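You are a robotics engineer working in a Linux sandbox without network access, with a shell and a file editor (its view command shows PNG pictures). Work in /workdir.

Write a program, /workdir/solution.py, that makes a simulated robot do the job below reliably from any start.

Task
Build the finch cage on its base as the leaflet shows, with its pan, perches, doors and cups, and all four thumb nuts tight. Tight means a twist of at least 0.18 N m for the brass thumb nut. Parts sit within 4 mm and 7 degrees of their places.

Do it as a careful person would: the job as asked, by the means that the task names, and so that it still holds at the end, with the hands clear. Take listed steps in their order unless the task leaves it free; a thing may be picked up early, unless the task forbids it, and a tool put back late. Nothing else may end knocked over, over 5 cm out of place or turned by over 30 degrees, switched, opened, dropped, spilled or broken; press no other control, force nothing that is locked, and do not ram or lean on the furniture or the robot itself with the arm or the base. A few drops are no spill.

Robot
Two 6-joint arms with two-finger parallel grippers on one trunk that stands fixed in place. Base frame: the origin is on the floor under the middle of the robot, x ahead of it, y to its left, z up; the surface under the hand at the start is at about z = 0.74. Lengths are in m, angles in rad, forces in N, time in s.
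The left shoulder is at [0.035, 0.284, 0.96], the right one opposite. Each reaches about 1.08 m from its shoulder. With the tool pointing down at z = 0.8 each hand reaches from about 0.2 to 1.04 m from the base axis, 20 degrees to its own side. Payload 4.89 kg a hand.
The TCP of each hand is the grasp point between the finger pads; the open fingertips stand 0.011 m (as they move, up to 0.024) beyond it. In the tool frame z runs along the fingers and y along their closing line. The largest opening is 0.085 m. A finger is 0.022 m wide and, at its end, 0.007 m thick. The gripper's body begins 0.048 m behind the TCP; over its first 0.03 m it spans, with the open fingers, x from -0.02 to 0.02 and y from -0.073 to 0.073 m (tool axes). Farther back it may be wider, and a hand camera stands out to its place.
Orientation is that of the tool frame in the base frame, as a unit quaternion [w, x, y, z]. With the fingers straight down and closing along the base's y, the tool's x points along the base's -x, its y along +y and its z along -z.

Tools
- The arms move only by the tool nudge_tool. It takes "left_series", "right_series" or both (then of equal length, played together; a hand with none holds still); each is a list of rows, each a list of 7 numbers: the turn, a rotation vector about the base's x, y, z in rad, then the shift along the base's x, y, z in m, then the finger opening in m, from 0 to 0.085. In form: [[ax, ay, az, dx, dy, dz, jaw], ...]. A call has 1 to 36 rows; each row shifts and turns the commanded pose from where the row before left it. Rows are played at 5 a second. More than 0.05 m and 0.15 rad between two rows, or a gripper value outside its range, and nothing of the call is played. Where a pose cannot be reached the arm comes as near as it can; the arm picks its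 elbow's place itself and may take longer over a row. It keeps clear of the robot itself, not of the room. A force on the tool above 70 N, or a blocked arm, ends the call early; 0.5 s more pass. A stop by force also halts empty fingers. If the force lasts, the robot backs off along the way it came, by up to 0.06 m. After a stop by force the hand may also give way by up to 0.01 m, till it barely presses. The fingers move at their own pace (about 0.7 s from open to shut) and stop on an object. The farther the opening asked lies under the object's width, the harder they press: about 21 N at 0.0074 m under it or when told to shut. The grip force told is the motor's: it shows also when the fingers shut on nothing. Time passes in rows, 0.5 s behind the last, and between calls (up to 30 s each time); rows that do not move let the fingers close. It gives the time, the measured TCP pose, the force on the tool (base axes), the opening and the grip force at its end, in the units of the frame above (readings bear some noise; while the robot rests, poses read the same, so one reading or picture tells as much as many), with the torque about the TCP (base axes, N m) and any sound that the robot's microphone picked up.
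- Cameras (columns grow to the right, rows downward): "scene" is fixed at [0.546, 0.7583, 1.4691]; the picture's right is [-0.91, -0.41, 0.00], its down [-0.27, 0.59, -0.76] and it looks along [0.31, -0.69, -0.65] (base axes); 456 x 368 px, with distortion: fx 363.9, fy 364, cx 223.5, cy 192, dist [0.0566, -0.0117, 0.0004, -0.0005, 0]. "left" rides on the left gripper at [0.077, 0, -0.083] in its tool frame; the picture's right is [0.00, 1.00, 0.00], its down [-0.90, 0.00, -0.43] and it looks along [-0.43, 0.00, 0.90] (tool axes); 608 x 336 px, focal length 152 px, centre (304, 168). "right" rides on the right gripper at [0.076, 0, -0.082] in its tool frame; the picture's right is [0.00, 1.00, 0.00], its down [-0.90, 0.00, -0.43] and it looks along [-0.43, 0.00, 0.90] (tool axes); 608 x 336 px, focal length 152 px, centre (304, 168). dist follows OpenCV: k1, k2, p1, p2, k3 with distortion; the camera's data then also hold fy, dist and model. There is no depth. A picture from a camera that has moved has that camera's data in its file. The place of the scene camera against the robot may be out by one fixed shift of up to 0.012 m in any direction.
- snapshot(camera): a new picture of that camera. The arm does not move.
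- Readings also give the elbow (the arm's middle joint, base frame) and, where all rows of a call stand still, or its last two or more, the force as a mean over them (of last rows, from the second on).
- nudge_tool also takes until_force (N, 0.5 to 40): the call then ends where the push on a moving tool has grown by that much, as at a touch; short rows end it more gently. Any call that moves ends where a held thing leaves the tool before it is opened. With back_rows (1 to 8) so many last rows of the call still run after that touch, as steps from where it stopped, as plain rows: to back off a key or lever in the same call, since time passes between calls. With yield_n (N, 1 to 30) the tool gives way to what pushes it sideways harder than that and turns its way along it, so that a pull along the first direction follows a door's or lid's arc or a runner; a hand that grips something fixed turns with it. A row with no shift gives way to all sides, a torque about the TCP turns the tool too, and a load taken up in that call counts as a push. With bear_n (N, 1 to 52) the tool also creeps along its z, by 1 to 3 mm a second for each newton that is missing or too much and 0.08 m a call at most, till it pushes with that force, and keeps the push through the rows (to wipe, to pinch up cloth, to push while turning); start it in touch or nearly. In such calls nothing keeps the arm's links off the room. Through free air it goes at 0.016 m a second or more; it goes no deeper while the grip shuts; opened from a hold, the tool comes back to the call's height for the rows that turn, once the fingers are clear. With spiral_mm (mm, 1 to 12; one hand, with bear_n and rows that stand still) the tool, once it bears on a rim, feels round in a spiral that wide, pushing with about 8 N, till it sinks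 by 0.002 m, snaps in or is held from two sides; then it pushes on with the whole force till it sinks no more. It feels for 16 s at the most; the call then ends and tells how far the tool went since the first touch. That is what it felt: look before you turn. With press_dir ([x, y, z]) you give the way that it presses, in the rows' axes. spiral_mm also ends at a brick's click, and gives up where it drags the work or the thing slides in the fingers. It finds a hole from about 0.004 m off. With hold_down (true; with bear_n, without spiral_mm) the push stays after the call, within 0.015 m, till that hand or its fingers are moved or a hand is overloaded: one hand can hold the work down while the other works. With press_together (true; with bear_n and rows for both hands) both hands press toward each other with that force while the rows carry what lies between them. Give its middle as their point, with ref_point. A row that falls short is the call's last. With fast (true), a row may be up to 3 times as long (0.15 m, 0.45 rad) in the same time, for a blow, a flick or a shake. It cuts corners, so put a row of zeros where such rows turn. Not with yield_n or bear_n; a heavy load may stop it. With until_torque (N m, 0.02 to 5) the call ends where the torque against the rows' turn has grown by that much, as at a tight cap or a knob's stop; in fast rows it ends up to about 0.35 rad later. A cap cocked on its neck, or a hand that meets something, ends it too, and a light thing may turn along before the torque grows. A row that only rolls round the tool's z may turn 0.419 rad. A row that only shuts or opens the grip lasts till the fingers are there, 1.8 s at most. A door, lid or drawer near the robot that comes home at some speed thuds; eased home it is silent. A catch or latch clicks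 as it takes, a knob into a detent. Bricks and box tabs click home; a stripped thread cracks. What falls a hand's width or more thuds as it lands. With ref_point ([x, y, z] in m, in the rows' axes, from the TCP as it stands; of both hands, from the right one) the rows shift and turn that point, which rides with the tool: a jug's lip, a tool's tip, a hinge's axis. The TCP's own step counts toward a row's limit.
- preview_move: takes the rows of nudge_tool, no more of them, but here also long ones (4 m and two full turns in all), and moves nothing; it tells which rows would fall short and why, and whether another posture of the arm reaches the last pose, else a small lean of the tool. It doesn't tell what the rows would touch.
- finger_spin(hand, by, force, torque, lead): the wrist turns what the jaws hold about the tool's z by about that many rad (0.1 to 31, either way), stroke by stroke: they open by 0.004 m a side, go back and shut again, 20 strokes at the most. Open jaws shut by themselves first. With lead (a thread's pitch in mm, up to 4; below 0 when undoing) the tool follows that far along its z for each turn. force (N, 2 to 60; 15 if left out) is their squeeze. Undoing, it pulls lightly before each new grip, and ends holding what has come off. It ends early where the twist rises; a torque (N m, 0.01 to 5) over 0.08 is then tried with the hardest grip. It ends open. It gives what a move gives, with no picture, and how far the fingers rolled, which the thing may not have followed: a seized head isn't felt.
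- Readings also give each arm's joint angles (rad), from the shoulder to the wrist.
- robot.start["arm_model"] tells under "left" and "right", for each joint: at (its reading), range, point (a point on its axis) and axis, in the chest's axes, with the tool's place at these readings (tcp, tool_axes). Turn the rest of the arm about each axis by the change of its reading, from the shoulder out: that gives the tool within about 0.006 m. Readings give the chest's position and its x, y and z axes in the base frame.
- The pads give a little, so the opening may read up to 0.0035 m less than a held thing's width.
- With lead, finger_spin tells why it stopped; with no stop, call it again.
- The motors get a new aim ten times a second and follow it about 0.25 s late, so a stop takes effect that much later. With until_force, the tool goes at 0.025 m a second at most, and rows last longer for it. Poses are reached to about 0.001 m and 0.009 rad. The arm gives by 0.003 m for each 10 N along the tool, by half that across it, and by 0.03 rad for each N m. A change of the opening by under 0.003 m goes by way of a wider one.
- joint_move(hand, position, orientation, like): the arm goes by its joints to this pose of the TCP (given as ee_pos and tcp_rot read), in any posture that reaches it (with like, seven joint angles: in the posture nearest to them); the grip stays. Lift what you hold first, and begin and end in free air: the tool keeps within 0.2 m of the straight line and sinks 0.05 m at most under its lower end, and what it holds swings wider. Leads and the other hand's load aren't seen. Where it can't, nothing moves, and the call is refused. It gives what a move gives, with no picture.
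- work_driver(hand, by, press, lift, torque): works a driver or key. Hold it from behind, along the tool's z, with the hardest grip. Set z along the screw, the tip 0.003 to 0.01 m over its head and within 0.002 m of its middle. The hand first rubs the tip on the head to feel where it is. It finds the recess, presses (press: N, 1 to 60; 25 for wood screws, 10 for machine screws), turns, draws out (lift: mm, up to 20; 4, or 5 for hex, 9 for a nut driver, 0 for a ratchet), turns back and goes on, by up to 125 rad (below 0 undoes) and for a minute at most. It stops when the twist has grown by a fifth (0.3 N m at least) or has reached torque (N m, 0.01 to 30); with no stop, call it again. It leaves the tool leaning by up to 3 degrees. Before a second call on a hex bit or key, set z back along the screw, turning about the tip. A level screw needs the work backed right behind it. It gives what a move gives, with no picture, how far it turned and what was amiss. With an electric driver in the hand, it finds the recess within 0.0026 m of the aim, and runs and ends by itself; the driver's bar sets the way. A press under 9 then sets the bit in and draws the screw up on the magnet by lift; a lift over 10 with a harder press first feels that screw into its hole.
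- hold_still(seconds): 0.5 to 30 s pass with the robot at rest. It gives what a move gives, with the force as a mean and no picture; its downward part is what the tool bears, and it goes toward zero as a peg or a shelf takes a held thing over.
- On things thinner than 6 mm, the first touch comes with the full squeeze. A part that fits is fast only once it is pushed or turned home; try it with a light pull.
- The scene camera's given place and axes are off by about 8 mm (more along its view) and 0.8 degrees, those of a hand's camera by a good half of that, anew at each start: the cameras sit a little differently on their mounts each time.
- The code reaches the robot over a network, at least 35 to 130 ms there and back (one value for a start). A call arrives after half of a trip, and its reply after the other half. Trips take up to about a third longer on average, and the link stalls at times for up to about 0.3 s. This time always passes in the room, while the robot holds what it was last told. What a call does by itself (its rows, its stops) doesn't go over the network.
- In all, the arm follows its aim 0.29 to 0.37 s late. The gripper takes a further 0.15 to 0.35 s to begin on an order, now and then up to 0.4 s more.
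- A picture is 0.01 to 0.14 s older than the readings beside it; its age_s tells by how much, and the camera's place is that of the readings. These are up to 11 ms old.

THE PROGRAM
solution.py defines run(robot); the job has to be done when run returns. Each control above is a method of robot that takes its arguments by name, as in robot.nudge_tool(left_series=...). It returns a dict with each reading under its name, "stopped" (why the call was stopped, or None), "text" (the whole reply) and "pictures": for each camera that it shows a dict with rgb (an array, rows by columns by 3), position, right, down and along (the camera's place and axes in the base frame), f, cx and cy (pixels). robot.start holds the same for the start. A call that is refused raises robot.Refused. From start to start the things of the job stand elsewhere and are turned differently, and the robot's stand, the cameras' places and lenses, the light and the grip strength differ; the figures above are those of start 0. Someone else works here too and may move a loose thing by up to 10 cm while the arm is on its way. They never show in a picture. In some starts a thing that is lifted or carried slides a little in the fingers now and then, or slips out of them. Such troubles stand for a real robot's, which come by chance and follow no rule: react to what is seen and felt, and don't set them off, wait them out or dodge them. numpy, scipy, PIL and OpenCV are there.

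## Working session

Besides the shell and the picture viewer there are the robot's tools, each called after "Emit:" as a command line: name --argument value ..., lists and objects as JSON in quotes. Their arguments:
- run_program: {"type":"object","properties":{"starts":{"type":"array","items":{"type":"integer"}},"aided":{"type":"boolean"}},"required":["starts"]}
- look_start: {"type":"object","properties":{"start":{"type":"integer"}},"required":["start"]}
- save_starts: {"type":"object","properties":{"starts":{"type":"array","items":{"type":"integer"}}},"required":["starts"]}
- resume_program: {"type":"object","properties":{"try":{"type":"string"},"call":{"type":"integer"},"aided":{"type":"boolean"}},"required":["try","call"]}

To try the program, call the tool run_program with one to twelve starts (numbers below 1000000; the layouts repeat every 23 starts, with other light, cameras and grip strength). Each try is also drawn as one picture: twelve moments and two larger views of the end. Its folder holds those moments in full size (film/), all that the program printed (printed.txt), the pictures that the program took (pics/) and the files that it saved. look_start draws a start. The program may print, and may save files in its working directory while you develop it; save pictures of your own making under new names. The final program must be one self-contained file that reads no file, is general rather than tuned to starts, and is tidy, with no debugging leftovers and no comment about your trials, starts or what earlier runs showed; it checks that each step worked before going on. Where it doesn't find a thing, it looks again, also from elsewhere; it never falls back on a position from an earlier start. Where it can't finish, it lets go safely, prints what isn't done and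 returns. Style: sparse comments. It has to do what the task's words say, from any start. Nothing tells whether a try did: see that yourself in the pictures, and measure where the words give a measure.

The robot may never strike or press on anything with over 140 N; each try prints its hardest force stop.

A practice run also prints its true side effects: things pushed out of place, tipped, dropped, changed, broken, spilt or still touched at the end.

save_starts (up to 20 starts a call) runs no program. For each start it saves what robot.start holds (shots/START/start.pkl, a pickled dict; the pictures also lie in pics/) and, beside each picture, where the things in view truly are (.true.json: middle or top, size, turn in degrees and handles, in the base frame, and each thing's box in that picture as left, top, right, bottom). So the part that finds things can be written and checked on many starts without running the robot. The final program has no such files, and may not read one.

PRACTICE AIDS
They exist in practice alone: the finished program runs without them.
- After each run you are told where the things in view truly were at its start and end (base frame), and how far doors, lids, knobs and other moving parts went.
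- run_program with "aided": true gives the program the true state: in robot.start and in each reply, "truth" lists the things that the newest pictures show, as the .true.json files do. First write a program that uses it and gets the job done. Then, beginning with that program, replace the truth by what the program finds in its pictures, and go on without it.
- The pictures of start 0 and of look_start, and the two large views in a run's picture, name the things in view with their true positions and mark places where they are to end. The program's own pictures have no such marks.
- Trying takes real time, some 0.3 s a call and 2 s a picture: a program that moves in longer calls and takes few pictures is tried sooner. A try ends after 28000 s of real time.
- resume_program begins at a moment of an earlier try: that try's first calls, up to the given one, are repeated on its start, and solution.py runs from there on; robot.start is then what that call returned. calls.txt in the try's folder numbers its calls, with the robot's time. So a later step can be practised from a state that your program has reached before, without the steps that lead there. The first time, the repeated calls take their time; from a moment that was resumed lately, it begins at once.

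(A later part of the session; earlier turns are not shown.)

```bash
cd /workdir; cat src/45_find.py src/50_rig.py
```

```text
# ---------------------------------------------------------------- finding

BOARD_HEIGHT = 0.752
LIKELY, FAIR, SURE, CERTAIN = 0.36, 0.44, 0.5, 0.6


def calibrate(views, cage, trust, reaches):
    """Fits the base's pose and the cameras' mounts together; trust scales how far they may move."""
    lenses = list(dict.fromkeys(view.lens for view in views))
    sights = []
    for view in views:
        marks, k = shown(view, FIXTURE, cage), 6 + 6 * lenses.index(view.lens)
        if len(marks):
            sights.append((view, lambda x, marks=marks, k=k, lead=inv(view.T) @ cage: (
                marks, inv(twist(x[k:k + 6])) @ lead @ twist(x[:6]))))
    slack = np.r_[8, 8, 4, 0.02, 0.02, 1, [4, 4, 8, 0.6, 0.6, 0.6] * len(lenses)]
    x = align(sights, trust * slack * np.tile(MM_DEG, 1 + len(lenses)), reaches)
    for lens, change in zip(lenses, x[6:].reshape(-1, 6)):
        lens.mount = lens.mount @ twist(change)
    return cage @ twist(x[:6])


def find_base(views, random):
    """The rough pose of the cage's frame and how well the pictures bear it out."""
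    x, y, yaw = grid(np.arange(0.65, 1.1, 0.01), np.arange(-0.3, 0.3, 0.01), np.arange(-24, 25, 3)).T
    poses = shift(np.c_[x, y, np.full(len(x), BOARD_HEIGHT)]) @ rot(Z, yaw)
    judge = functools.partial(likeness, views, thinned(FIXTURE.marks, 150))
    poses, _ = climb(judge, poses, np.eye(4), (5, 5, 1, 0, 0, 1), random, (8, 4, 4), 30)
    for view in views:
        view.lens.mount = np.eye(4)
    cage = calibrate(views, poses[0], 1, (8, 6, 4, 3, 2))
    return cage, agreement(views, FIXTURE, cage)


def learn_board_colour(views, cage):
    points = carry(cage, grid(range(-230, 90, 20), range(-420, 430, 20), [0]) * MM)
    for lens in {view.lens for view in views}:
        tones = [v.sample(v.tones, v.project(points)[None])[0, v.sees(points)] for v in views if v.lens is lens]
        lens.board = np.median(np.vstack(tones), 0)


def ground(cage, xy, height):
    """The points so many mm over the board, or over the table beside it."""
    on_board = (abs(xy) < (0.245, 0.44)).all(1)
    return carry(cage, np.c_[xy, (height + np.where(on_board, 0, TABLE)) * MM])


def best_views(views, point, size, solids, count):
    """The pictures that show most of a thing of this size at this point, from near by."""
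    probes = point + np.vstack([0 * Z, 0.7 * size * np.array([X, Y, -X, -Y])]) + 0.005 * Z
    worth = np.array([v.sees(probes, solids).mean() ** 2 / max(norm(at(v.T) - point), 0.15) for v in views])
    return [views[k] for k in np.argsort(-worth)[:count] if worth[k] > 0.5]


def seeds(views, kind, cage, placed, near=None):
    """Spots in the cage's frame that are worth a search, likeliest first, and the search's half width."""
    xs, ys = np.arange(-0.28, 0.33, 0.004), np.arange(-0.66, 0.572, 0.004)
    xy = grid(xs, ys)
    allowed = np.ones(len(xy), bool) if near is None else norm(xy - carry(inv(cage), near[None])[0, :2]) < 0.16
    if kind.cue is None:
        tiles = (grid(range(len(xs)), range(len(ys))) % 25 == 12).all(1)
        return xy[tiles & allowed], 0.05
    height, width = (12 if kind.size > 0.11 else 35, 25) if kind.cue == "mesh" else (kind.rests[0][1], 3)
    points = ground(cage, xy, height)
    allowed &= Solids(placed).gaps(np.c_[points, np.zeros(len(xy))], 0.01) > 0
    votes = np.zeros((len(xs), len(ys)))
    votes.flat[allowed] = vote(views, kind.cue, points[allowed], Solids([(b[b[:, 6] == BLANKING], T) for b, T in placed]))
    width = 8 if kind.rests is CUP_RESTS else width
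    votes = cv2.blur(votes ** (3 if kind.cue == "mesh" else 1), (width, width)).ravel()
    found = []
    while len(found) < 14 and votes.max() > 0.06:
        found.append(xy[votes.argmax()])
        votes[norm(xy - found[-1]) < 0.015 + 0.3 * kind.size] = 0
    return found, 0.003 + 0.4 * kind.size


def hue(views, kind, T):
    """How well the coloured bits of a part show their colour."""
    if not len(kind.shape.spots):
        return np.ones(T.shape[:-2])
    return vote(views, kind.cue, carry(T, kind.shape.spots)).mean(-1)


def credit(views, kind, T, placed):
    """How far the pictures bear out a part at this pose, from 0 to 1."""
    groups = [agreement(views, kind.shape.only(g), T, placed) for g in np.unique(kind.shape.marks[:, 15])]
    colour = max([hue([view], kind, T) for view in views], default=0)
    return (groups[0] + sum(groups)) / (1 + len(groups)) * min(1, colour / 0.4)


def true_to_type(views, kind, T, placed):
    """Of the poses with the same outline, the one whose telltale features the pictures show."""
    if len(kind.lookalikes) == 1:
        return T
    telltale, solids = kind.shape.only(TELLTALE), Solids(placed)

    def merit(U):
        sunk_or_afloat = max(abs(solids.gaps(moved_balls(U, kind.balls), 0.005).min()) - 0.002, 0)
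        colour = np.mean([hue([view], kind, U) for view in views])
        return agreement(views, telltale, U, placed) + colour - 30 * sunk_or_afloat

    return max(T @ kind.lookalikes, key=merit)


def fit(views, kind, T, placed, slack, pivot, rough):
    """Fits a known or roughly known pose. Gives how well it agrees with the pictures, and the pose."""
    if rough:
        T = refine(views, kind.shape.only(OUTLINE), T, slack, (rough, 3, 2), placed, pivot)
    T = refine(views, kind.shape, T, slack, (2, 1.5), placed, pivot)
    return credit(views, kind, T, placed), T


def settle(views, kind, T, placed, slack):
    """The fit for a part that lies within about slack mm of T."""
    free = slack * kind.play
    free[2:5] *= kind.wobble(T)
    return fit(views, kind, T, placed, free, shift(kind.centre(T)), 2 * slack if slack > 1.5 else 0)


def close_in(views, kind, poses, random, tilted):
    def judge(poses, cell):
        return likeness(views, kind.outline, poses, cell) + 0.5 * hue(views, kind, poses)

    cells = (8, 4, 4, 2, 2) if kind.size > 0.08 else (4, 4, 2, 2) if kind.size > 0.03 else (2, 2)
    jitter = 0.7 * cells[0] * kind.play
    jitter[2:5] *= tilted
    return climb(judge, poses, kind.middle, jitter, random, cells, 48 if tilted else 24)


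def weigh(views, kind, T, placed, slack=1.6):
    T = true_to_type(views, kind, settle(views, kind, T, placed, slack)[1], placed)
    return settle(views, kind, T, placed, 1)


def blanked(placed, kind):
    """The placed things, with whatever could pass for this kind of part struck out of the pictures."""
    def blank(boxes):
        yellow = kind.cue == "yellow" and any(boxes is k.shape.boxes for k in KIT if k.cue == "yellow")
        mesh = (boxes[:, 6] == MESH) & (kind.cue == "mesh")
        return np.c_[boxes[:, :6], np.where(mesh | yellow, BLANKING, boxes[:, 6])]

    return [(blank(boxes), T) for boxes, T in placed]


def search(views, kind, cage, placed, random, near=None):
    """Poses at which the pictures may show a part of this kind, with their scores, best first."""
    placed = blanked(placed, kind)
    spots, spread = seeds(views, kind, cage, placed, near)
    solids, rough, tried, found = Solids(placed), [], [], []
    for xy in spots:
        chosen = best_views(views, ground(cage, xy[None], kind.rests[0][1])[0], kind.size, solids, 5)
        for tilted in (False, True):
            rests = [rest for rest in kind.rests if bool(rest[2]) == tilted]
            if rests and len(chosen) > 1:
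                poses = kind.resting(cage, xy + random.uniform(-spread, spread, (int(1e5 * spread), 2)), random, rests)
                poses, scores = close_in(chosen[:4], kind, poses, random, tilted)
                rough += [(score - 0.02 * tilted, T, chosen) for T, score in zip(poses, scores)]
    for _, T, chosen in sorted(rough, key=lambda r: -r[0]):
        rivals = [U for U in tried if norm(kind.centre(T) - kind.centre(U)) < 0.02]
        fresh = len(rivals) < 4 and all(kind.unlike(T, U) > 0.0025 for U in rivals)
        if len(tried) < 8 + 3 * KIT[kind] and fresh and vacant(solids, kind, T):
            tried.append(T)
            score, T = weigh(chosen, kind, T, placed)
            second_sight = sorted(len(shown(view, kind.shape, T, placed)) for view in chosen)[-2]
            found.append((score * min(1, 5 * second_sight / len(kind.shape.marks)) - kind.oddness(T), T))
    distinct = []
    for score, T in sorted(found, key=lambda r: -r[0]):
        if all(norm(kind.centre(T) - kind.centre(U)) > 0.012 + 0.25 * kind.size for _, U in distinct):
            distinct.append((score, T))
    return distinct


def vacant(solids, kind, T):
    """Whether a part could lie there without sharing the place of something else or hanging in the air."""
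    gaps = solids.gaps(moved_balls(T, kind.balls), 0.05)
    return (gaps < -0.004).mean() < 0.1 and (gaps < -0.0015).mean() < 0.4 and gaps.min() < min(kind.size, 0.045)


def in_racks(views, kind, cage, placed):
    """The parts of this kind that the pictures show in their holders."""
    found = []
    for rack in kind.racks:
        chosen = best_views(views, kind.centre(cage @ rack), kind.size, Solids(placed), 5)
        found.append(settle(chosen, kind, settle(chosen, kind, cage @ rack, placed, 3)[1], placed, 1))
    return [(score, T) for score, T in found if score > SURE]


# ---------------------------------------------------------------- moving

OPEN, AJAR = 0.085, 0.06
ROW_STEP, ROW_SWING = 0.046, 0.14
MARGIN = 0.018
REST = shift((0.62, 0.38, 1.06)) @ leaning(15)
TRUNK = np.array([[0, 0, 0.9, 0.18, 0.22, 0.9, 0]])


class Trouble(Exception):
    pass


class Hand:
    def __init__(self, name):
        self.name, self.side = name, SIDES[name]
        self.rest = mirrored(REST, self.side)
        self.jaw, self.lens = OPEN, Lens()
        self.other = None
        self.held = self.hold = None  # the part and the grip with which it was taken
        self.grip = self.anchor = None  # its pose in the tool frame: as last seen, and as taken

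    def read(self, reply):
        w, x, y, z = reply[self.name + "_tcp_rot"]
        self.T = pose(Rotation.from_quat([x, y, z, w]).as_matrix(), reply[self.name + "_ee_pos"])
        self.width = float(np.clip(reply[self.name + "_width"], 0, OPEN))
        self.force = np.array(reply[self.name + "_force"], float)
        self.torque = np.array(reply[self.name + "_ft_torque"], float)

    def body(self, T, jaws):
        return np.concatenate([gripper_balls(T, jaws), arm_balls(self.side, T)], -2)

    def balls(self, T, jaw=None):
        """The arm, the gripper and its load at these poses."""
        body = self.body(T, self.width if jaw is None else jaw)
        return np.concatenate([body, moved_balls(T @ self.grip, self.held.kind.balls)], -2) if self.held else body

    def strain(self, T, reserve=1):
        """How near the arm is to its limits at these poses; infinite beyond them."""
        q, spare, joints = solve_arm(self.side, T)
        to_limit = np.minimum(q - JOINT_LOW, JOINT_HIGH - q).min(-1)
        forearm = ARM_MIX[:7] @ joints
        tool = carry(T, np.array([[0, 0, 0], [0, 0, -0.09], [0.06, 0, -0.09], [0, 0, -0.18]]))
        folded = norm(forearm[..., None, :] - tool[..., None, :, :]).min((-1, -2)) < 0.11 + 0.01 * reserve
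        cost = 0.004 / np.maximum(spare, 0.004) + 0.04 / (np.maximum(to_limit, 0) + 0.04)
        return np.where((spare > 0.001 + 0.006 * reserve) & (to_limit > 0.025 * reserve) & ~folded, cost, np.inf)

    def effort(self, stages, world, reserve=1):
        """The cost of passing through stages of (poses, openings); infinite where the hand does not fit."""
        cost, room = self.strain(stages[0][0], reserve), np.full(stages[0][0].shape[:-2], 0.03)
        for poses, _ in stages[1:]:
            live = np.isfinite(cost)
            cost[live] = np.maximum(cost[live], self.strain(poses[live], reserve))
        for poses, jaws in stages:
            live = np.isfinite(cost) & (room > 0)
            if live.any():
                balls = self.body(poses[live], np.broadcast_to(jaws, live.shape)[live])
                room[live] = np.minimum(room[live], spare_room(world.gaps(balls), reserve))
        return np.where(room > 0, cost + 0.004 / np.maximum(room, 0.001), np.inf)


def paced(path):
    """Picks rows from a finely divided path, starting and ending gently."""
    dist, angle = apart(path[:-1], path[1:])
    progress = np.r_[0, np.cumsum(np.maximum(dist / ROW_STEP, angle / ROW_SWING))]
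    n = int(np.ceil(progress[-1] + 1))
    speed = np.minimum(1, 0.5 + np.minimum(np.arange(n), np.arange(n)[::-1]))
    rows = []
    for i in np.interp(np.cumsum(speed) / speed.sum() * progress[-1], progress, np.arange(len(path))):
        k = min(int(i), len(path) - 2)
        A, B = path[k], path[k + 1]
        rows.append(pose((turn((i - k) * rotvec(B @ inv(A))) @ A)[:3, :3], at(A) + (i - k) * (at(B) - at(A))))
    return np.array(rows)


def route(hand, goal, jaw, world, random, margin=MARGIN):
    """Rows that take the hand to the goal through free air, or None."""
    ends = np.array([hand.T, goal])

    def leg(A, B):
        a, b = solve_arm(hand.side, np.array([A, B]))[0]
        count = 3 + int(abs(a - b) @ (0.9, 0.9, 0.6, 0.4, 0.4, 0.15) / 0.025)
        return np.array([A, *tool_pose(hand.side, np.linspace(a, b, count)[1:-1]), B])

    near_ends = hand.balls(ends, jaw)
    at_ends = world.gaps(near_ends, margin)

    def clear(poses):
        balls = hand.balls(poses, jaw)
        moved = norm(balls[:, None, :, :3] - near_ends[:, :, :3])
        least = np.minimum(0.7 * at_ends, at_ends - 0.001).min(1)[:, None]
        needed = np.minimum((least + 0.16 * moved).min(1), margin)
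        return np.isfinite(hand.strain(poses, 0)) & (world.gaps(balls, margin) >= needed).all(1)

    direct = leg(*ends)
    if clear(direct[1:]).all():
        return paced(direct)
    anchors = direct[[0, len(direct) // 2, -1]]
    stops = [shift(up * Z) @ backed(anchors, back) for up, back in grid((0, 0.04, 0.1, 0.18), (0, 0.04, 0.1))[1:]]
    strays = shift(random.uniform((-0.2, -0.12, 0), (0.03, 0.12, 0.22), (12, 1, 3))) @ anchors
    stops = np.concatenate([*stops, *strays, [hand.rest, shift(0.1 * Z) @ hand.rest]])
    stops = np.concatenate([ends, stops[clear(stops)]])
    joints = solve_arm(hand.side, stops)[0]
    cost = cdist(at(stops), at(stops)) + 0.15 * cdist(joints, joints) + 0.03
    legs = {}
    for _ in range(400):
        after = dijkstra(cost, indices=1, return_predecessors=True)[1]
        if after[0] < 0:
            break
        chain = [0]
        while chain[-1] != 1:
            chain.append(after[chain[-1]])
        for a, b in itertools.pairwise(chain):
            if (a, b) not in legs:
                legs[a, b] = leg(stops[a], stops[b])
                if not clear(legs[a, b][1:]).all():
                    cost[a, b] = cost[b, a] = np.inf
                    break
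        else:
            return np.concatenate([paced(legs[pair]) for pair in itertools.pairwise(chain)])
    return route(hand, goal, jaw, world, random, MARGIN / 2) if margin == MARGIN else None


def viewpoints(hand, points, eyes, world):
    """The worth and the tool pose of looks at these points that add to the looks from eyes, best first."""
    centre = (points.min(0) + points.max(0)) / 2
    heading, dip, far, roll = grid(range(-160, 161, 20), (15, 30, 45, 60, 80), (1, 1.25, 1.55, 2), (0, -60, 60)).T
    aim = leaning(90 - dip, heading) @ rot(Z, roll)
    sight, distance = aim[:, :3, 2], far * max(0.125, 1.6 * norm(points - centre).max())
    places = centre - sight * distance[:, None]
    tools = shift(places) @ aim @ rot(Y, 7) @ shift(-at(CAMERA))
    face = np.sqrt(((sight @ np.linalg.inv(np.cov(points.T) + 0.012**2 * np.eye(3))) * sight).sum(1))
    travel = abs(solve_arm(hand.side, tools)[0] - solve_arm(hand.side, hand.T)[0]).max(1)
    worth = face / face.max() * np.where(dip < 20, 0.7, 1) / far / (1 + 0.2 * travel + 0.3 * hand.strain(tools))
    for eye in eyes:
        worth *= np.clip(norm(np.cross(sight, unit(centre - eye))) / 0.85, 0.05, 1)
    ways = []
    for batch in np.array_split(np.argsort(-worth), 32):
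        if worth[batch[0]] > max([way[0] for way in ways], default=0):
            gaps = [world.gaps(hand.body(tools[batch], jaw)).min(1) for jaw in (hand.width, AJAR)]
            for k in batch[np.minimum(*gaps) > MARGIN + 0.002]:
                ways.append((worth[k] * (1 - world.hide(places[k], points).mean()) ** 2, tools[k]))
    return sorted([way for way in ways if way[0] > 0], key=lambda way: -way[0])


class Rig:
    """The two arms and their cameras among the things that they have to keep clear of."""

    def __init__(self, robot):
        self.robot = robot
        self.hands = left, right = Hand("left"), Hand("right")
        left.other, right.other = right, left
        self.cage = None
        self.unseen = [(np.array([[1, 0, 0.7, 0.45, 0.9, 0.2, 0]]), np.eye(4))]  # where unfound things may stand
        self.parts = [Part(kind) for kind, count in KIT.items() for _ in range(count)]
        self.random = np.random.default_rng(0)
        for hand in self.hands:
            hand.read(robot.start)

    def placed(self, *without):
        skip = [*without, *(hand.held for hand in self.hands)]
        fixed = [] if self.cage is None else [(FIXTURE.boxes, self.cage), (LEAFLET.boxes, self.cage @ LEAFLET_POSE)]
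        return fixed + [(p.kind.shape.boxes, p.T) for p in self.parts if p.T is not None and p not in skip]

    def world(self, hand, *without, other_at=None):
        other = hand.other
        placed = [(TRUNK, np.eye(4)), *self.unseen, *self.placed(*without)]
        return Solids(placed, other.balls(other.T if other_at is None else other_at))

    def play(self, hand, path, jaws=None, **options):
        """Takes the hand through these poses, one a row. Tells whether it stopped early."""
        path = np.array([hand.T, *path])
        jaws = np.clip(np.broadcast_to(hand.jaw if jaws is None else jaws, len(path) - 1), 0, OPEN)
        series = np.c_[rotvec(path[1:] @ inv(path[:-1])), np.diff(at(path), axis=0), jaws].round(7)
        hand.jaw = float(jaws[-1])
        for rows in np.array_split(series, -(-len(series) // 36)):
            try:
                reply = self.robot.nudge_tool(**{hand.name + "_series": rows.tolist()}, **options)
            except self.robot.Refused as refusal:
                raise Trouble(f"a move was refused ({refusal})") from refusal
            for each in self.hands:
                each.read(reply)
            if reply["stopped"]:
                break
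        log_move(self, hand, path, reply, options)  #D
        for each in self.hands:
            if each.held and not feels_like(each.width, each.hold["width"]):
                part, each.held = each.held, None
                part.T, part.fell_from = None, part.kind.centre(each.T @ each.grip)
                raise Trouble(f"the {part.kind.name} slipped out of the fingers")
        return bool(reply["stopped"])

    def travel(self, hand, goal, jaw=None):
        """Moves through free air if there is a way, with the narrower of the two openings meanwhile."""
        jaw = hand.jaw if jaw is None else jaw
        rows = route(hand, goal, hand.width if hand.held else min(jaw, hand.jaw), self.world(hand), self.random)
        if rows is None:
            return False
        rows = [hand.T] * int(jaw < hand.jaw) + [*rows, rows[-1]]
        stopped = self.play(hand, rows, [min(jaw, hand.jaw)] * (len(rows) - 1) + [jaw])
        dist, angle = apart(hand.T, goal)
        if stopped or dist > 0.01 or angle > 0.06:
            raise Trouble(f"the {hand.name} hand was held up on its way")
        return True

    def go(self, hand, goal, jaw=None):
        if not self.travel(hand, goal, jaw):
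            if hand.other.held or not (self.travel(hand.other, hand.other.rest) and self.travel(hand, goal, jaw)):
                raise Trouble(f"the {hand.name} hand has no free way")

    def park(self, hand):
        if apart(hand.T, hand.rest)[0] > 0.012:
            self.go(hand, hand.rest)

    def slide(self, hand, goal, step=0.02, **options):
        """Moves in a line, as far as the arm reaches."""
        path = between(hand.T, goal, step, 0.08)
        return self.play(hand, path[:max(1, np.cumprod(np.isfinite(hand.strain(path, 0))).sum())], **options)

    def feel(self, hand, goal, force, step=0.003):
        """Moves in a line till something is touched. Tells whether it was."""
        return self.slide(hand, goal, step, until_force=force, yield_n=30)

    def set_jaw(self, hand, jaw):
        self.play(hand, [hand.T], jaw)

    def snap(self, hand):
        picture = self.robot.snapshot(camera=hand.name)["pictures"][hand.name]
        return View(picture, hand.lens, np.vstack([h.body(h.T, h.width) for h in self.hands]))

    def aim(self, hand, points, eyes=(), other_at=None):
        """Sends the hand to look at the points. Tells whether it found a place to do so."""
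        ways = viewpoints(hand, points, eyes, self.world(hand, other_at=other_at))
        return any(self.travel(hand, tool, AJAR) for _, tool in ways[:6:2])

    def look(self, points, count):
        side = np.sign(carry(inv(self.cage), points)[:, 1].mean() + self.cage[1, 3] / 2 + 1e-6)
        views = []
        for hand in sorted(self.hands, key=lambda hand: hand.side != side):
            if len(views) < count:
                self.park(hand.other)
            while len(views) < count and self.aim(hand, points, [at(view.T) for view in views]):
                views.append(self.snap(hand))
        return views


def feels_like(opening, width):
    return opening > max(width - 0.005, 0.2 * width)
```

```bash
cd /workdir; cat src/60_scout.py src/70_handle.py
```

```text
# ---------------------------------------------------------------- looking around

LOOKOUTS = [(760, 220, 1090, 20, 0, 0), (660, 300, 1120, 30, -15, 0), (800, 300, 1130, 25, -30, 0)]
# The left camera's places in the cage's frame, with the tool's lean, heading and roll.
TOUR = [(-220, 200, 260, 0, 0, 0), (-220, 160, 195, 55, -15, 0), (-200, 0, 215, 45, -10, 0),
        (-130, 20, 300, 10, -20, -70), (-60, 220, 270, 35, -60, -25), (-60, 130, 320, 25, -20, 75),
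        (20, 290, 280, 35, 0, 0), (-20, 480, 265, 25, 0, 0), (-130, 430, 270, 5, 0, 0),
        (-235, 500, 265, 0, 0, 0), (-170, 330, 280, 0, 0, 80)]


class Scout(Rig):
    """Finds the base and keeps track of the loose parts."""

    def survey(self):
        views = [self.snap(hand) for hand in self.hands]
        for x, y, z, *angles in LOOKOUTS:
            for hand in self.hands:
                self.go(hand, mirrored(mm(x, y, z) @ leaning(*angles), hand.side))
                views.append(self.snap(hand))
            cage, score = find_base(views, self.random)
            log("base", score, at(cage) * 1e3)  #D
            if score > LIKELY:
                break
        else:
            raise Trouble("the cage's base is not to be seen")
        self.cage = cage
        views += self.tour()
        if agreement(views, FIXTURE, calibrate(views, cage, 0.6, (5, 3, 2))) < SURE:
            cage, _ = find_base(views, self.random)
        self.cage = calibrate(views, calibrate(views, cage, 0.6, (3, 2)), 0.3, (2, 1.5))
        log("cage", at(self.cage) * 1e3, rotvec(self.cage) * 1e3, agreement(views, FIXTURE, self.cage))  #D
        learn_board_colour(views, self.cage)
        if self.take_stock(views) < SURE:
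            self.take_stock(views + self.tour(0.03))
        self.unseen = []

    def tour(self, scatter=0):
        views = []
        for hand in self.hands:
            self.park(hand.other)
            for x, y, z, *angles in TOUR:
                tool = self.cage @ mirrored(mm(x, y, z) @ leaning(*angles) @ shift(-at(CAMERA)), hand.side)
                tools = shift(self.random.normal(0, scatter, 3) * (1, 1, 0) - np.outer(range(4), 0.03 * X)) @ tool
                free = np.isfinite(hand.strain(tools)) & (self.world(hand).gaps(hand.balls(tools)).min(1) > 0.012)
                if free.any():
                    self.go(hand, tools[free][0])
                    views.append(self.snap(hand))
        return views

    def take_stock(self, views):
        """Finds all the parts in these pictures. Gives the score of the most doubtful one."""
        scores = dict.fromkeys(self.parts, 0)
        for part in self.parts:
            part.T = None
        for kind in KIT:
            for find in (in_racks, functools.partial(search, random=self.random)):
                missing = [part for part in self.parts if part.kind is kind and part.T is None]
                found = find(views, kind, self.cage, self.placed()) if missing else []
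                found and log("stock", kind.name, *[show(self, kind, *f) for f in found[:KIT[kind] + 1]])  #D
                for (score, T), part in zip(found, missing):
                    scores[part], part.T = score, T if score > LIKELY else None
        return min(scores.values())

    def leads(self, part):
        """Yields a pose (or None) and a point at which to look for a loose part, likeliest first, and
        the score that a find there must reach."""
        kind, last, fell_from = part.kind, part.T, part.fell_from
        part.fell_from = None
        if last is not None:
            yield last, kind.centre(last), FAIR
            yield None, kind.centre(last), CERTAIN
        if fell_from is not None:
            local = carry(inv(self.cage), fell_from[None])
            if any(p.built and p.kind is ROOF for p in self.parts) and (abs(local[0, :2]) < (0.09, 0.125)).all():
                yield None, at(self.cage @ mm(0, 0, ROOF_TOP)) + local[0] * (0.5, 0.5, 0), CERTAIN
            yield None, ground(self.cage, local[:, :2], 10)[0], CERTAIN
        part.T = None
        found = search(self.tour(0.02), kind, self.cage, self.placed(), self.random)
        log("tour", *[show(self, kind, *f) for f in found[:4]])  #D
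        for needed in (CERTAIN, FAIR):
            for score, T in found[:3]:
                if score > LIKELY:
                    yield T, kind.centre(T), needed

    def look_about(self, kind, near):
        """Pictures of the surroundings of a point, keeping above whatever may lie there."""
        self.unseen = [(np.array([[*near, 0.2, 0.2, min(2 * kind.size, 0.07), CLEAR]]), np.eye(4))]
        try:
            return self.look(near + at(rot(Z, range(0, 360, 30)) @ mm(100, 0, 0)), 3)
        finally:
            self.unseen = []

    def locate(self, part):
        """Finds a loose part, and finds it again there in fresh pictures, which it gives."""
        kind, placed = part.kind, self.placed(part)
        for guess, near, needed in self.leads(part):
            for least in (LIKELY, SURE, SURE):
                part.T = guess
                views = self.look_about(kind, near) if guess is None else self.look(kind.points(guess), 2)
                score, T = (0, None) if guess is None else settle(views, kind, guess, placed, 2)
                log("track", kind.name, show(self, kind, score, T))  #D
                doubtful = score < needed + 0.1 or kind in (DOOR, END, NUT) or part.misses
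                floor = self.cage @ mm(0, 0, ROOF_TOP * (near[2] - self.cage[2, 3] > POST_TOP * MM))
                found = search(views, kind, floor, placed, self.random, near) if doubtful else []
                found and log("near", *[show(self, kind, *f) for f in found[:2]])  #D
                if found and found[0][0] > score + 0.03:
                    score, T = found[0]
                if guess is not None and T is not None and norm(kind.centre(T) - near) < 0.008:
                    if score < needed:
                        break
                    part.T = T
                    return views
                if score < least:
                    break
                guess, near, needed = T, kind.centre(T), max(needed, SURE)
        part.T = None
        raise Trouble(f"the {kind.name} is not to be found")

    def confirm(self, hand, part, views):
        """A last look from where the hand starts for the part."""
        view, placed, shape = self.snap(hand), self.placed(part), part.kind.shape
        before = agreement(views, shape, part.T, placed)
        part.T = settle([*views, view], part.kind, part.T, placed, 1)[1]
        visible = len(shown(view, shape, part.T, placed)) > 0.3 * len(shape.marks)
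        log("confirm", before, visible, show(self, part.kind, agreement([view], shape, part.T, placed), part.T))  #D
        if visible and agreement([view], shape, part.T, placed) < 0.5 * before:
            part.misses.append(backed(hand.T, -APPROACH))
            raise Trouble(f"the {part.kind.name} is no longer where it was")

    def measure(self, hand, views):
        """Updates how the part sits in the fingers. That it has slid is believed only on good evidence."""
        log_measure(self, hand, views)  #D
        kind, T, placed = hand.held.kind, hand.T @ hand.anchor, self.placed()
        pivot = backed(hand.T, PAD * MM - fingertip(hand.width))
        rock = 0.1 if hand.hold["flat"] else 2
        snug, loose = np.array([0.3, 0.1, 0.3, rock, 0.2 + rock, rock]), np.array([2, 0.02, 2, rock, 3, rock])
        score, best = fit(views, kind, T, placed, snug, pivot, 3)
        first = score  #D
        poses = pivot @ twist(self.random.normal(size=(2000, 6)) * 3 * loose * MM_DEG) @ inv(pivot) @ T
        starts = [hand.T @ hand.grip, *poses[np.argsort(-likeness(views, kind.outline, poses, 4))[:4]]]
        rival, U = max((fit(views, kind, U, placed, loose, pivot, 5) for U in starts), key=lambda f: f[0])
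        dist, angle = apart(U @ kind.middle, T @ kind.middle)
        if rival > max(score + 0.05 + min(8 * dist + 0.4 * angle, 0.12), FAIR):
            others = [view for view in views if view.lens is not hand.lens]
            if credit(others, kind, U, placed) < credit(others, kind, best, placed) + 0.1:
                sight = unit(at(pivot) - at(hand.T @ CAMERA))  # the hand's own camera cannot judge the distance
                U = shift(sight * (sight @ (at(pivot) - at(U @ inv(T) @ pivot)))) @ U
            best = U
        log("inhand", len(views), first, show_slip(pivot, T, best), "SLID" if best is U else "", rival, show_slip(pivot, T, U), show(self, kind, 0, best)[4:])  #D
        hand.grip = inv(hand.T) @ best

    def follow_base(self, views):
        """Notices if the work board has been shifted."""
        placed = [(p.kind.shape.boxes, p.T) for p in self.parts if p.built]
        fits = [refine(views, FIXTURE, self.cage, (2, 2, 0.02, 0.01, 0.01, 0.3), reaches, placed, self.cage)
                for reaches in ((2, 1.5), (12, 8, 5, 3, 2, 1.5))]
        before, *scores = (agreement(views, FIXTURE, T, placed) for T in (self.cage, *fits))
        log("base", before, max(scores), (at(fits[np.argmax(scores)]) - at(self.cage)) * 1e3)  #D
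        if max(scores) > max(before + 0.2, SURE):
            change = fits[np.argmax(scores)] @ inv(self.cage)
            self.cage = change @ self.cage
            for part in self.parts:
                part.T = None if part.T is None else change @ part.T

    def watch(self, hand, poses):
        """Sends the other hand to look at the held part along the closing line, out of the way of these poses."""
        points = hand.held.kind.points(hand.T @ hand.grip)
        self.aim(hand.other, points, points.mean(0) + hand.T[:3, [0, 2]].T, np.array([hand.T, *poses]))

    def snap_both(self):
        return [self.snap(hand) for hand in self.hands]


# ---------------------------------------------------------------- handling

SQUEEZE, RELEASE = 0.012, 0.011
RELAY_COST, FAR_SEAT_COST = 5, 0.8
MEETING_POINTS = np.array([(-185, 0, 130), (-175, 0, 210), (-160, 0, 300)]) * MM
MEETING_TURNS = leaning(*grid((10, 35, 60, 85, 105), range(-120, 31, 25), range(0, 360, 30)).T)


def stages_to_take(T, grips):
    return [(T, grips["opening"]), (T, grips["width"]), (backed(T, APPROACH / 2), grips["opening"]),
            (backed(T, APPROACH), grips["opening"])]


def stages_to_leave(T, width):
    return [(T, width), *[(backed(T, share * APPROACH), width + RELEASE) for share in (0, 0.5, 1)]]


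class Handler(Scout):
    """Gets a part into a hand in such a way that it can be built in."""

    def target(self, seat):
        return (seat.host.part.T @ inv(seat.host.T) if seat.host else self.cage) @ seat.T @ shift(seat.proud * Z)

    def berths(self, hand, part, seat, tools, widths, reserve=1):
        """The cost of building the part in, for each tool pose on it and each of its twins."""
        T, width, R = self.target(seat) @ part.kind.twins @ tools[:, None], widths[:, None], self.cage[:3, :3]
        stages = stages_to_leave(T, width) + [(shift(R @ seat.hover) @ T, width)]
        stages += [(shift(-run * R @ seat.way) @ T, width) for run in np.arange(seat.run + 0.004, 0.01, -0.03)]
        if part.kind is NUT:
            stages += [(about(at(self.target(seat)), rot(Z, -angle)) @ T, width + RELEASE) for angle in (30, 60)]
        return hand.effort(stages, self.world(hand, part, other_at=hand.other.rest), reserve)

    def building_costs(self, part, seats):
        """For each hand, the cost of building the part in with each of its grips."""
        grips = part.kind.grips
        firm = grips[grips["firm"]]
        costs = {hand: np.full(len(grips), np.inf) for hand in self.hands}
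        for hand in self.hands:
            costs[hand][grips["firm"]] = np.min([self.berths(hand, part, seat, firm["held"], firm["width"]).min(1)
                                                 + FAR_SEAT_COST * k for k, seat in enumerate(seats)], 0)
        return costs

    def meetings(self, giver, part, hold, width, wishes):
        """Yields ways for the other hand to take the part: the giver's pose, a grip and a twin."""
        kind, taker = part.kind, giver.other
        grips = kind.grips
        straight = apart(grips["tool"], grips["held"])[1] < 0.01
        index, twin = np.nonzero(np.outer(straight & np.isfinite(wishes), np.ones(len(kind.twins))))
        cost, tools = (wishes + grips["cost"])[index], hold @ kind.twins[twin] @ grips["tool"][index]
        if not len(index):
            return
        fingers = Solids([], [gripper_balls(T, jaw) for T, jaw in stages_to_leave(np.eye(4), width)[:3]])
        room = np.min([fingers.gaps(gripper_balls(T, jaws)).min(1) for T, jaws in stages_to_take(tools, grips[index])], 0)
        cost = np.where(room > 0.0035, cost + 0.012 / np.maximum(room, 0.0035), np.inf)
        world = Solids(self.placed(part))
        places = shift(carry(self.cage, MEETING_POINTS))[:, None] @ mirrored(MEETING_TURNS, giver.side)
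        places = np.array([giver.T, *places.reshape(-1, 4, 4) @ shift(-kind.centre(hold))])
        ease = giver.effort(stages_to_leave(places, width)[1::2], world) + 3 * places[:, 2, 3]
        ease[world.gaps(moved_balls(places @ hold, thinned(kind.balls, 50))).min(1) < 0.025] = np.inf
        ease[0] += -1 if giver.held and cdist(at(places[:1]), at(places[1:])).min() < 0.005 else np.inf
        places, ease = places[np.isfinite(ease)], ease[np.isfinite(ease)]
        for batch in np.array_split(np.argsort(cost)[:min(np.isfinite(cost).sum(), 90)], 3):
            total = cost[batch, None] + ease + taker.strain(places @ tools[batch, None])
            for row in np.argsort(total.min(1, initial=np.inf)):
                k, best = batch[row], np.argsort(total[row])[:20]
                stages = stages_to_take(places[best] @ tools[k], grips[index[k]])
                fits = np.isfinite(total[row, best] + taker.effort(stages, world))
                for place in places[best[fits]]:
                    if arms_apart(giver, place, taker, place @ tools[k]):
                        yield place, grips[index[k]], kind.twins[twin[k]]
                        break

    def relay(self, giver, part, hold, width, costs, passes):
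        """The first of so many hand-overs that end in a grip fit for building, or None."""
        if passes == 1:
            return next(self.meetings(giver, part, hold, width, costs[giver.other]), None)
        ways = self.meetings(giver, part, hold, width, self.random.uniform(0, 0.5, len(part.kind.grips)))
        for place, grip, twin in itertools.islice(ways, 8):
            if self.relay(giver.other, part, inv(grip["held"]), grip["width"], costs, 1):
                return place, grip, twin
        return None

    def plan_pick(self, part, costs, reserve):
        """The cost, hand, grip and twin with which to pick a loose part up, or None."""
        grips, options = part.kind.grips, []
        T = part.T @ part.kind.twins @ grips["tool"][:, None]
        stages = stages_to_take(T, grips[:, None]) + [(shift(0.04 * Z) @ T, grips["width"][:, None])]
        for hand in self.hands:
            cost = hand.effort(stages, self.world(hand, part, other_at=hand.other.rest), reserve) + grips["cost"][:, None]
            for miss in part.misses:
                dist, angle = apart(T, miss)
                cost += 1.5 * np.exp(-dist / 0.02 - angle / 0.5)
            total = cost.min(1) + np.minimum(costs[hand], RELAY_COST)
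            options += [(total[k], hand, k, cost[k].argmin()) for k in np.flatnonzero(np.isfinite(total))]
        options.sort(key=lambda option: option[0])
        for passes, count in ((1, 8), (2, 3)):
            for rank, (cost, hand, k, twin) in enumerate(options):
                if np.isfinite(costs[hand][k]) or rank < count and self.relay(
                        hand, part, inv(grips[k]["held"]), grips[k]["width"], costs, passes):
                    return cost, hand, grips[k], part.kind.twins[twin]
        return None

    def close_on(self, hand, part, tool, grip):
        """From just before it, takes hold of the part; backs off if that fails."""
        start = hand.T
        self.feel(hand, tool, 4, 0.005)
        if apart(hand.T, tool)[0] < 0.003:
            self.set_jaw(hand, grip["width"] - SQUEEZE)
            leeway = 0.004 + 0.03 * apart(grip["tool"], grip["held"])[1]
            if feels_like(hand.width, grip["width"]) and hand.width < grip["width"] + leeway:
                off = inv(hand.T) @ tool
                hand.held, hand.hold = part, grip
                hand.grip = hand.anchor = twist(np.r_[at(off) * (1, 0, 1), rotvec(off) * Y]) @ inv(grip["held"])
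                return
            self.set_jaw(hand, grip["opening"])
        part.misses.append(tool)
        self.slide(hand, start, 0.01)
        raise Trouble(f"the fingers did not get hold of the {part.kind.name}")

    def let_go(self, hand):
        hand.held = None
        self.set_jaw(hand, hand.width + RELEASE)
        self.slide(hand, backed(hand.T, APPROACH), 0.012)

    def pick_up(self, seats):
        loose = [part for part in self.parts if part.kind is seats[0].kind and not part.built]
        part = min(loose, key=lambda p: (p.fell_from is None, p.T is None, len(p.misses) // 2,
                                         0 if p.T is None else norm(at(p.T) - at(self.target(seats[0])))))
        views = self.locate(part)
        seats.sort(key=lambda seat: norm(at(part.T) - at(self.target(seat))))
        costs = self.building_costs(part, seats)
        plan = self.plan_pick(part, costs, 1) or self.plan_pick(part, costs, 0.3)
        if plan is None:
            part.misses += [np.eye(4)] * 2
            raise Trouble(f"no hand can get at the {part.kind.name}")
        _, hand, grip, twin = plan
        log("pick", part.kind.name, hand.name, plan[0], show_grip(self, grip, part.T @ twin))  #D
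        self.park(hand.other)
        self.go(hand, backed(part.T @ twin @ grip["tool"], APPROACH), grip["opening"])
        self.confirm(hand, part, views)
        self.close_on(hand, part, part.T @ twin @ grip["tool"], grip)
        lifts = shift(np.arange(0.04, 0.19, 0.02)[:, None] * Z) @ hand.T
        room = self.world(hand).gaps(hand.balls(lifts), 0.012).min(1)
        self.slide(hand, lifts[np.where(np.isfinite(hand.strain(lifts)), room, -1).argmax()], 0.008)
        return hand

    def hand_over(self, giver, seats):
        part, taker = giver.held, giver.other
        costs = self.building_costs(part, seats)
        for attempt in range(3):
            plan = (self.relay(giver, part, giver.grip, giver.width, costs, 1)
                    or self.relay(giver, part, giver.grip, giver.width, costs, 2))
            if plan is None:
                self.set_down(giver)
                raise Trouble(f"the {part.kind.name} could not be passed on")
            place, grip, twin = plan
            log("meet", at(inv(self.cage) @ place) * 1e3, place[:3, 2], show_grip(self, grip, place @ giver.grip @ twin))  #D
            if attempt and np.allclose(place, giver.T):
                break
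            self.park(taker)
            self.go(giver, place)
            self.watch(giver, [])
            views = self.snap_both()
            self.measure(giver, views)
        self.go(taker, backed(giver.T @ giver.grip @ twin @ grip["tool"], APPROACH), grip["opening"])
        self.measure(giver, [*views, self.snap(taker)])
        self.close_on(taker, part, giver.T @ giver.grip @ twin @ grip["tool"], grip)
        self.let_go(giver)
        self.park(giver)
        return taker

    def set_down(self, hand):
        """Lays the held part on a free patch of the work board."""
        part, world = hand.held, self.world(hand)
        xy = self.random.uniform((-0.21, -0.4), (0.1, 0.4), (1500, 2))
        spots = part.kind.resting(self.cage, xy, self.random, part.kind.rests)
        spots = spots @ self.random.choice(part.kind.twins, len(spots))
        lowest = carry(inv(self.cage) @ spots, part.kind.balls[:, :3])[..., 2].min(1)
        tools = shift((0.003 - lowest)[:, None] * Z) @ spots @ inv(hand.grip)
        above = shift(0.035 * Z) @ tools
        cost = hand.effort(stages_to_leave(tools, hand.width) + [(above, hand.width)], world)
        cost += 30 * part.kind.centre(tools @ hand.grip)[:, 2] - spots[:, 2, 2]
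        cost[world.gaps(moved_balls(above @ hand.grip, part.kind.balls), 0.04).min(1) < 0.033] = np.inf
        if np.isfinite(cost.min()):
            self.go(hand, above[cost.argmin()])
        self.feel(hand, shift(-0.3 * Z) @ hand.T, 3, 0.005)
        part.T, part.fell_from = None, part.kind.centre(hand.T @ hand.grip)
        self.let_go(hand)


def arms_apart(one, T, other, U):
    a, b = (h.body(backed(V, np.array([0, APPROACH])), 0.05) for h, V in ((one, T), (other, U)))
    pairs = ((a[:, -len(ARM_RADII):], b), (b[:, -len(ARM_RADII):], a))
    return all(Solids([], body).gaps(arm).min() > 0.025 for arm, body in pairs)
```

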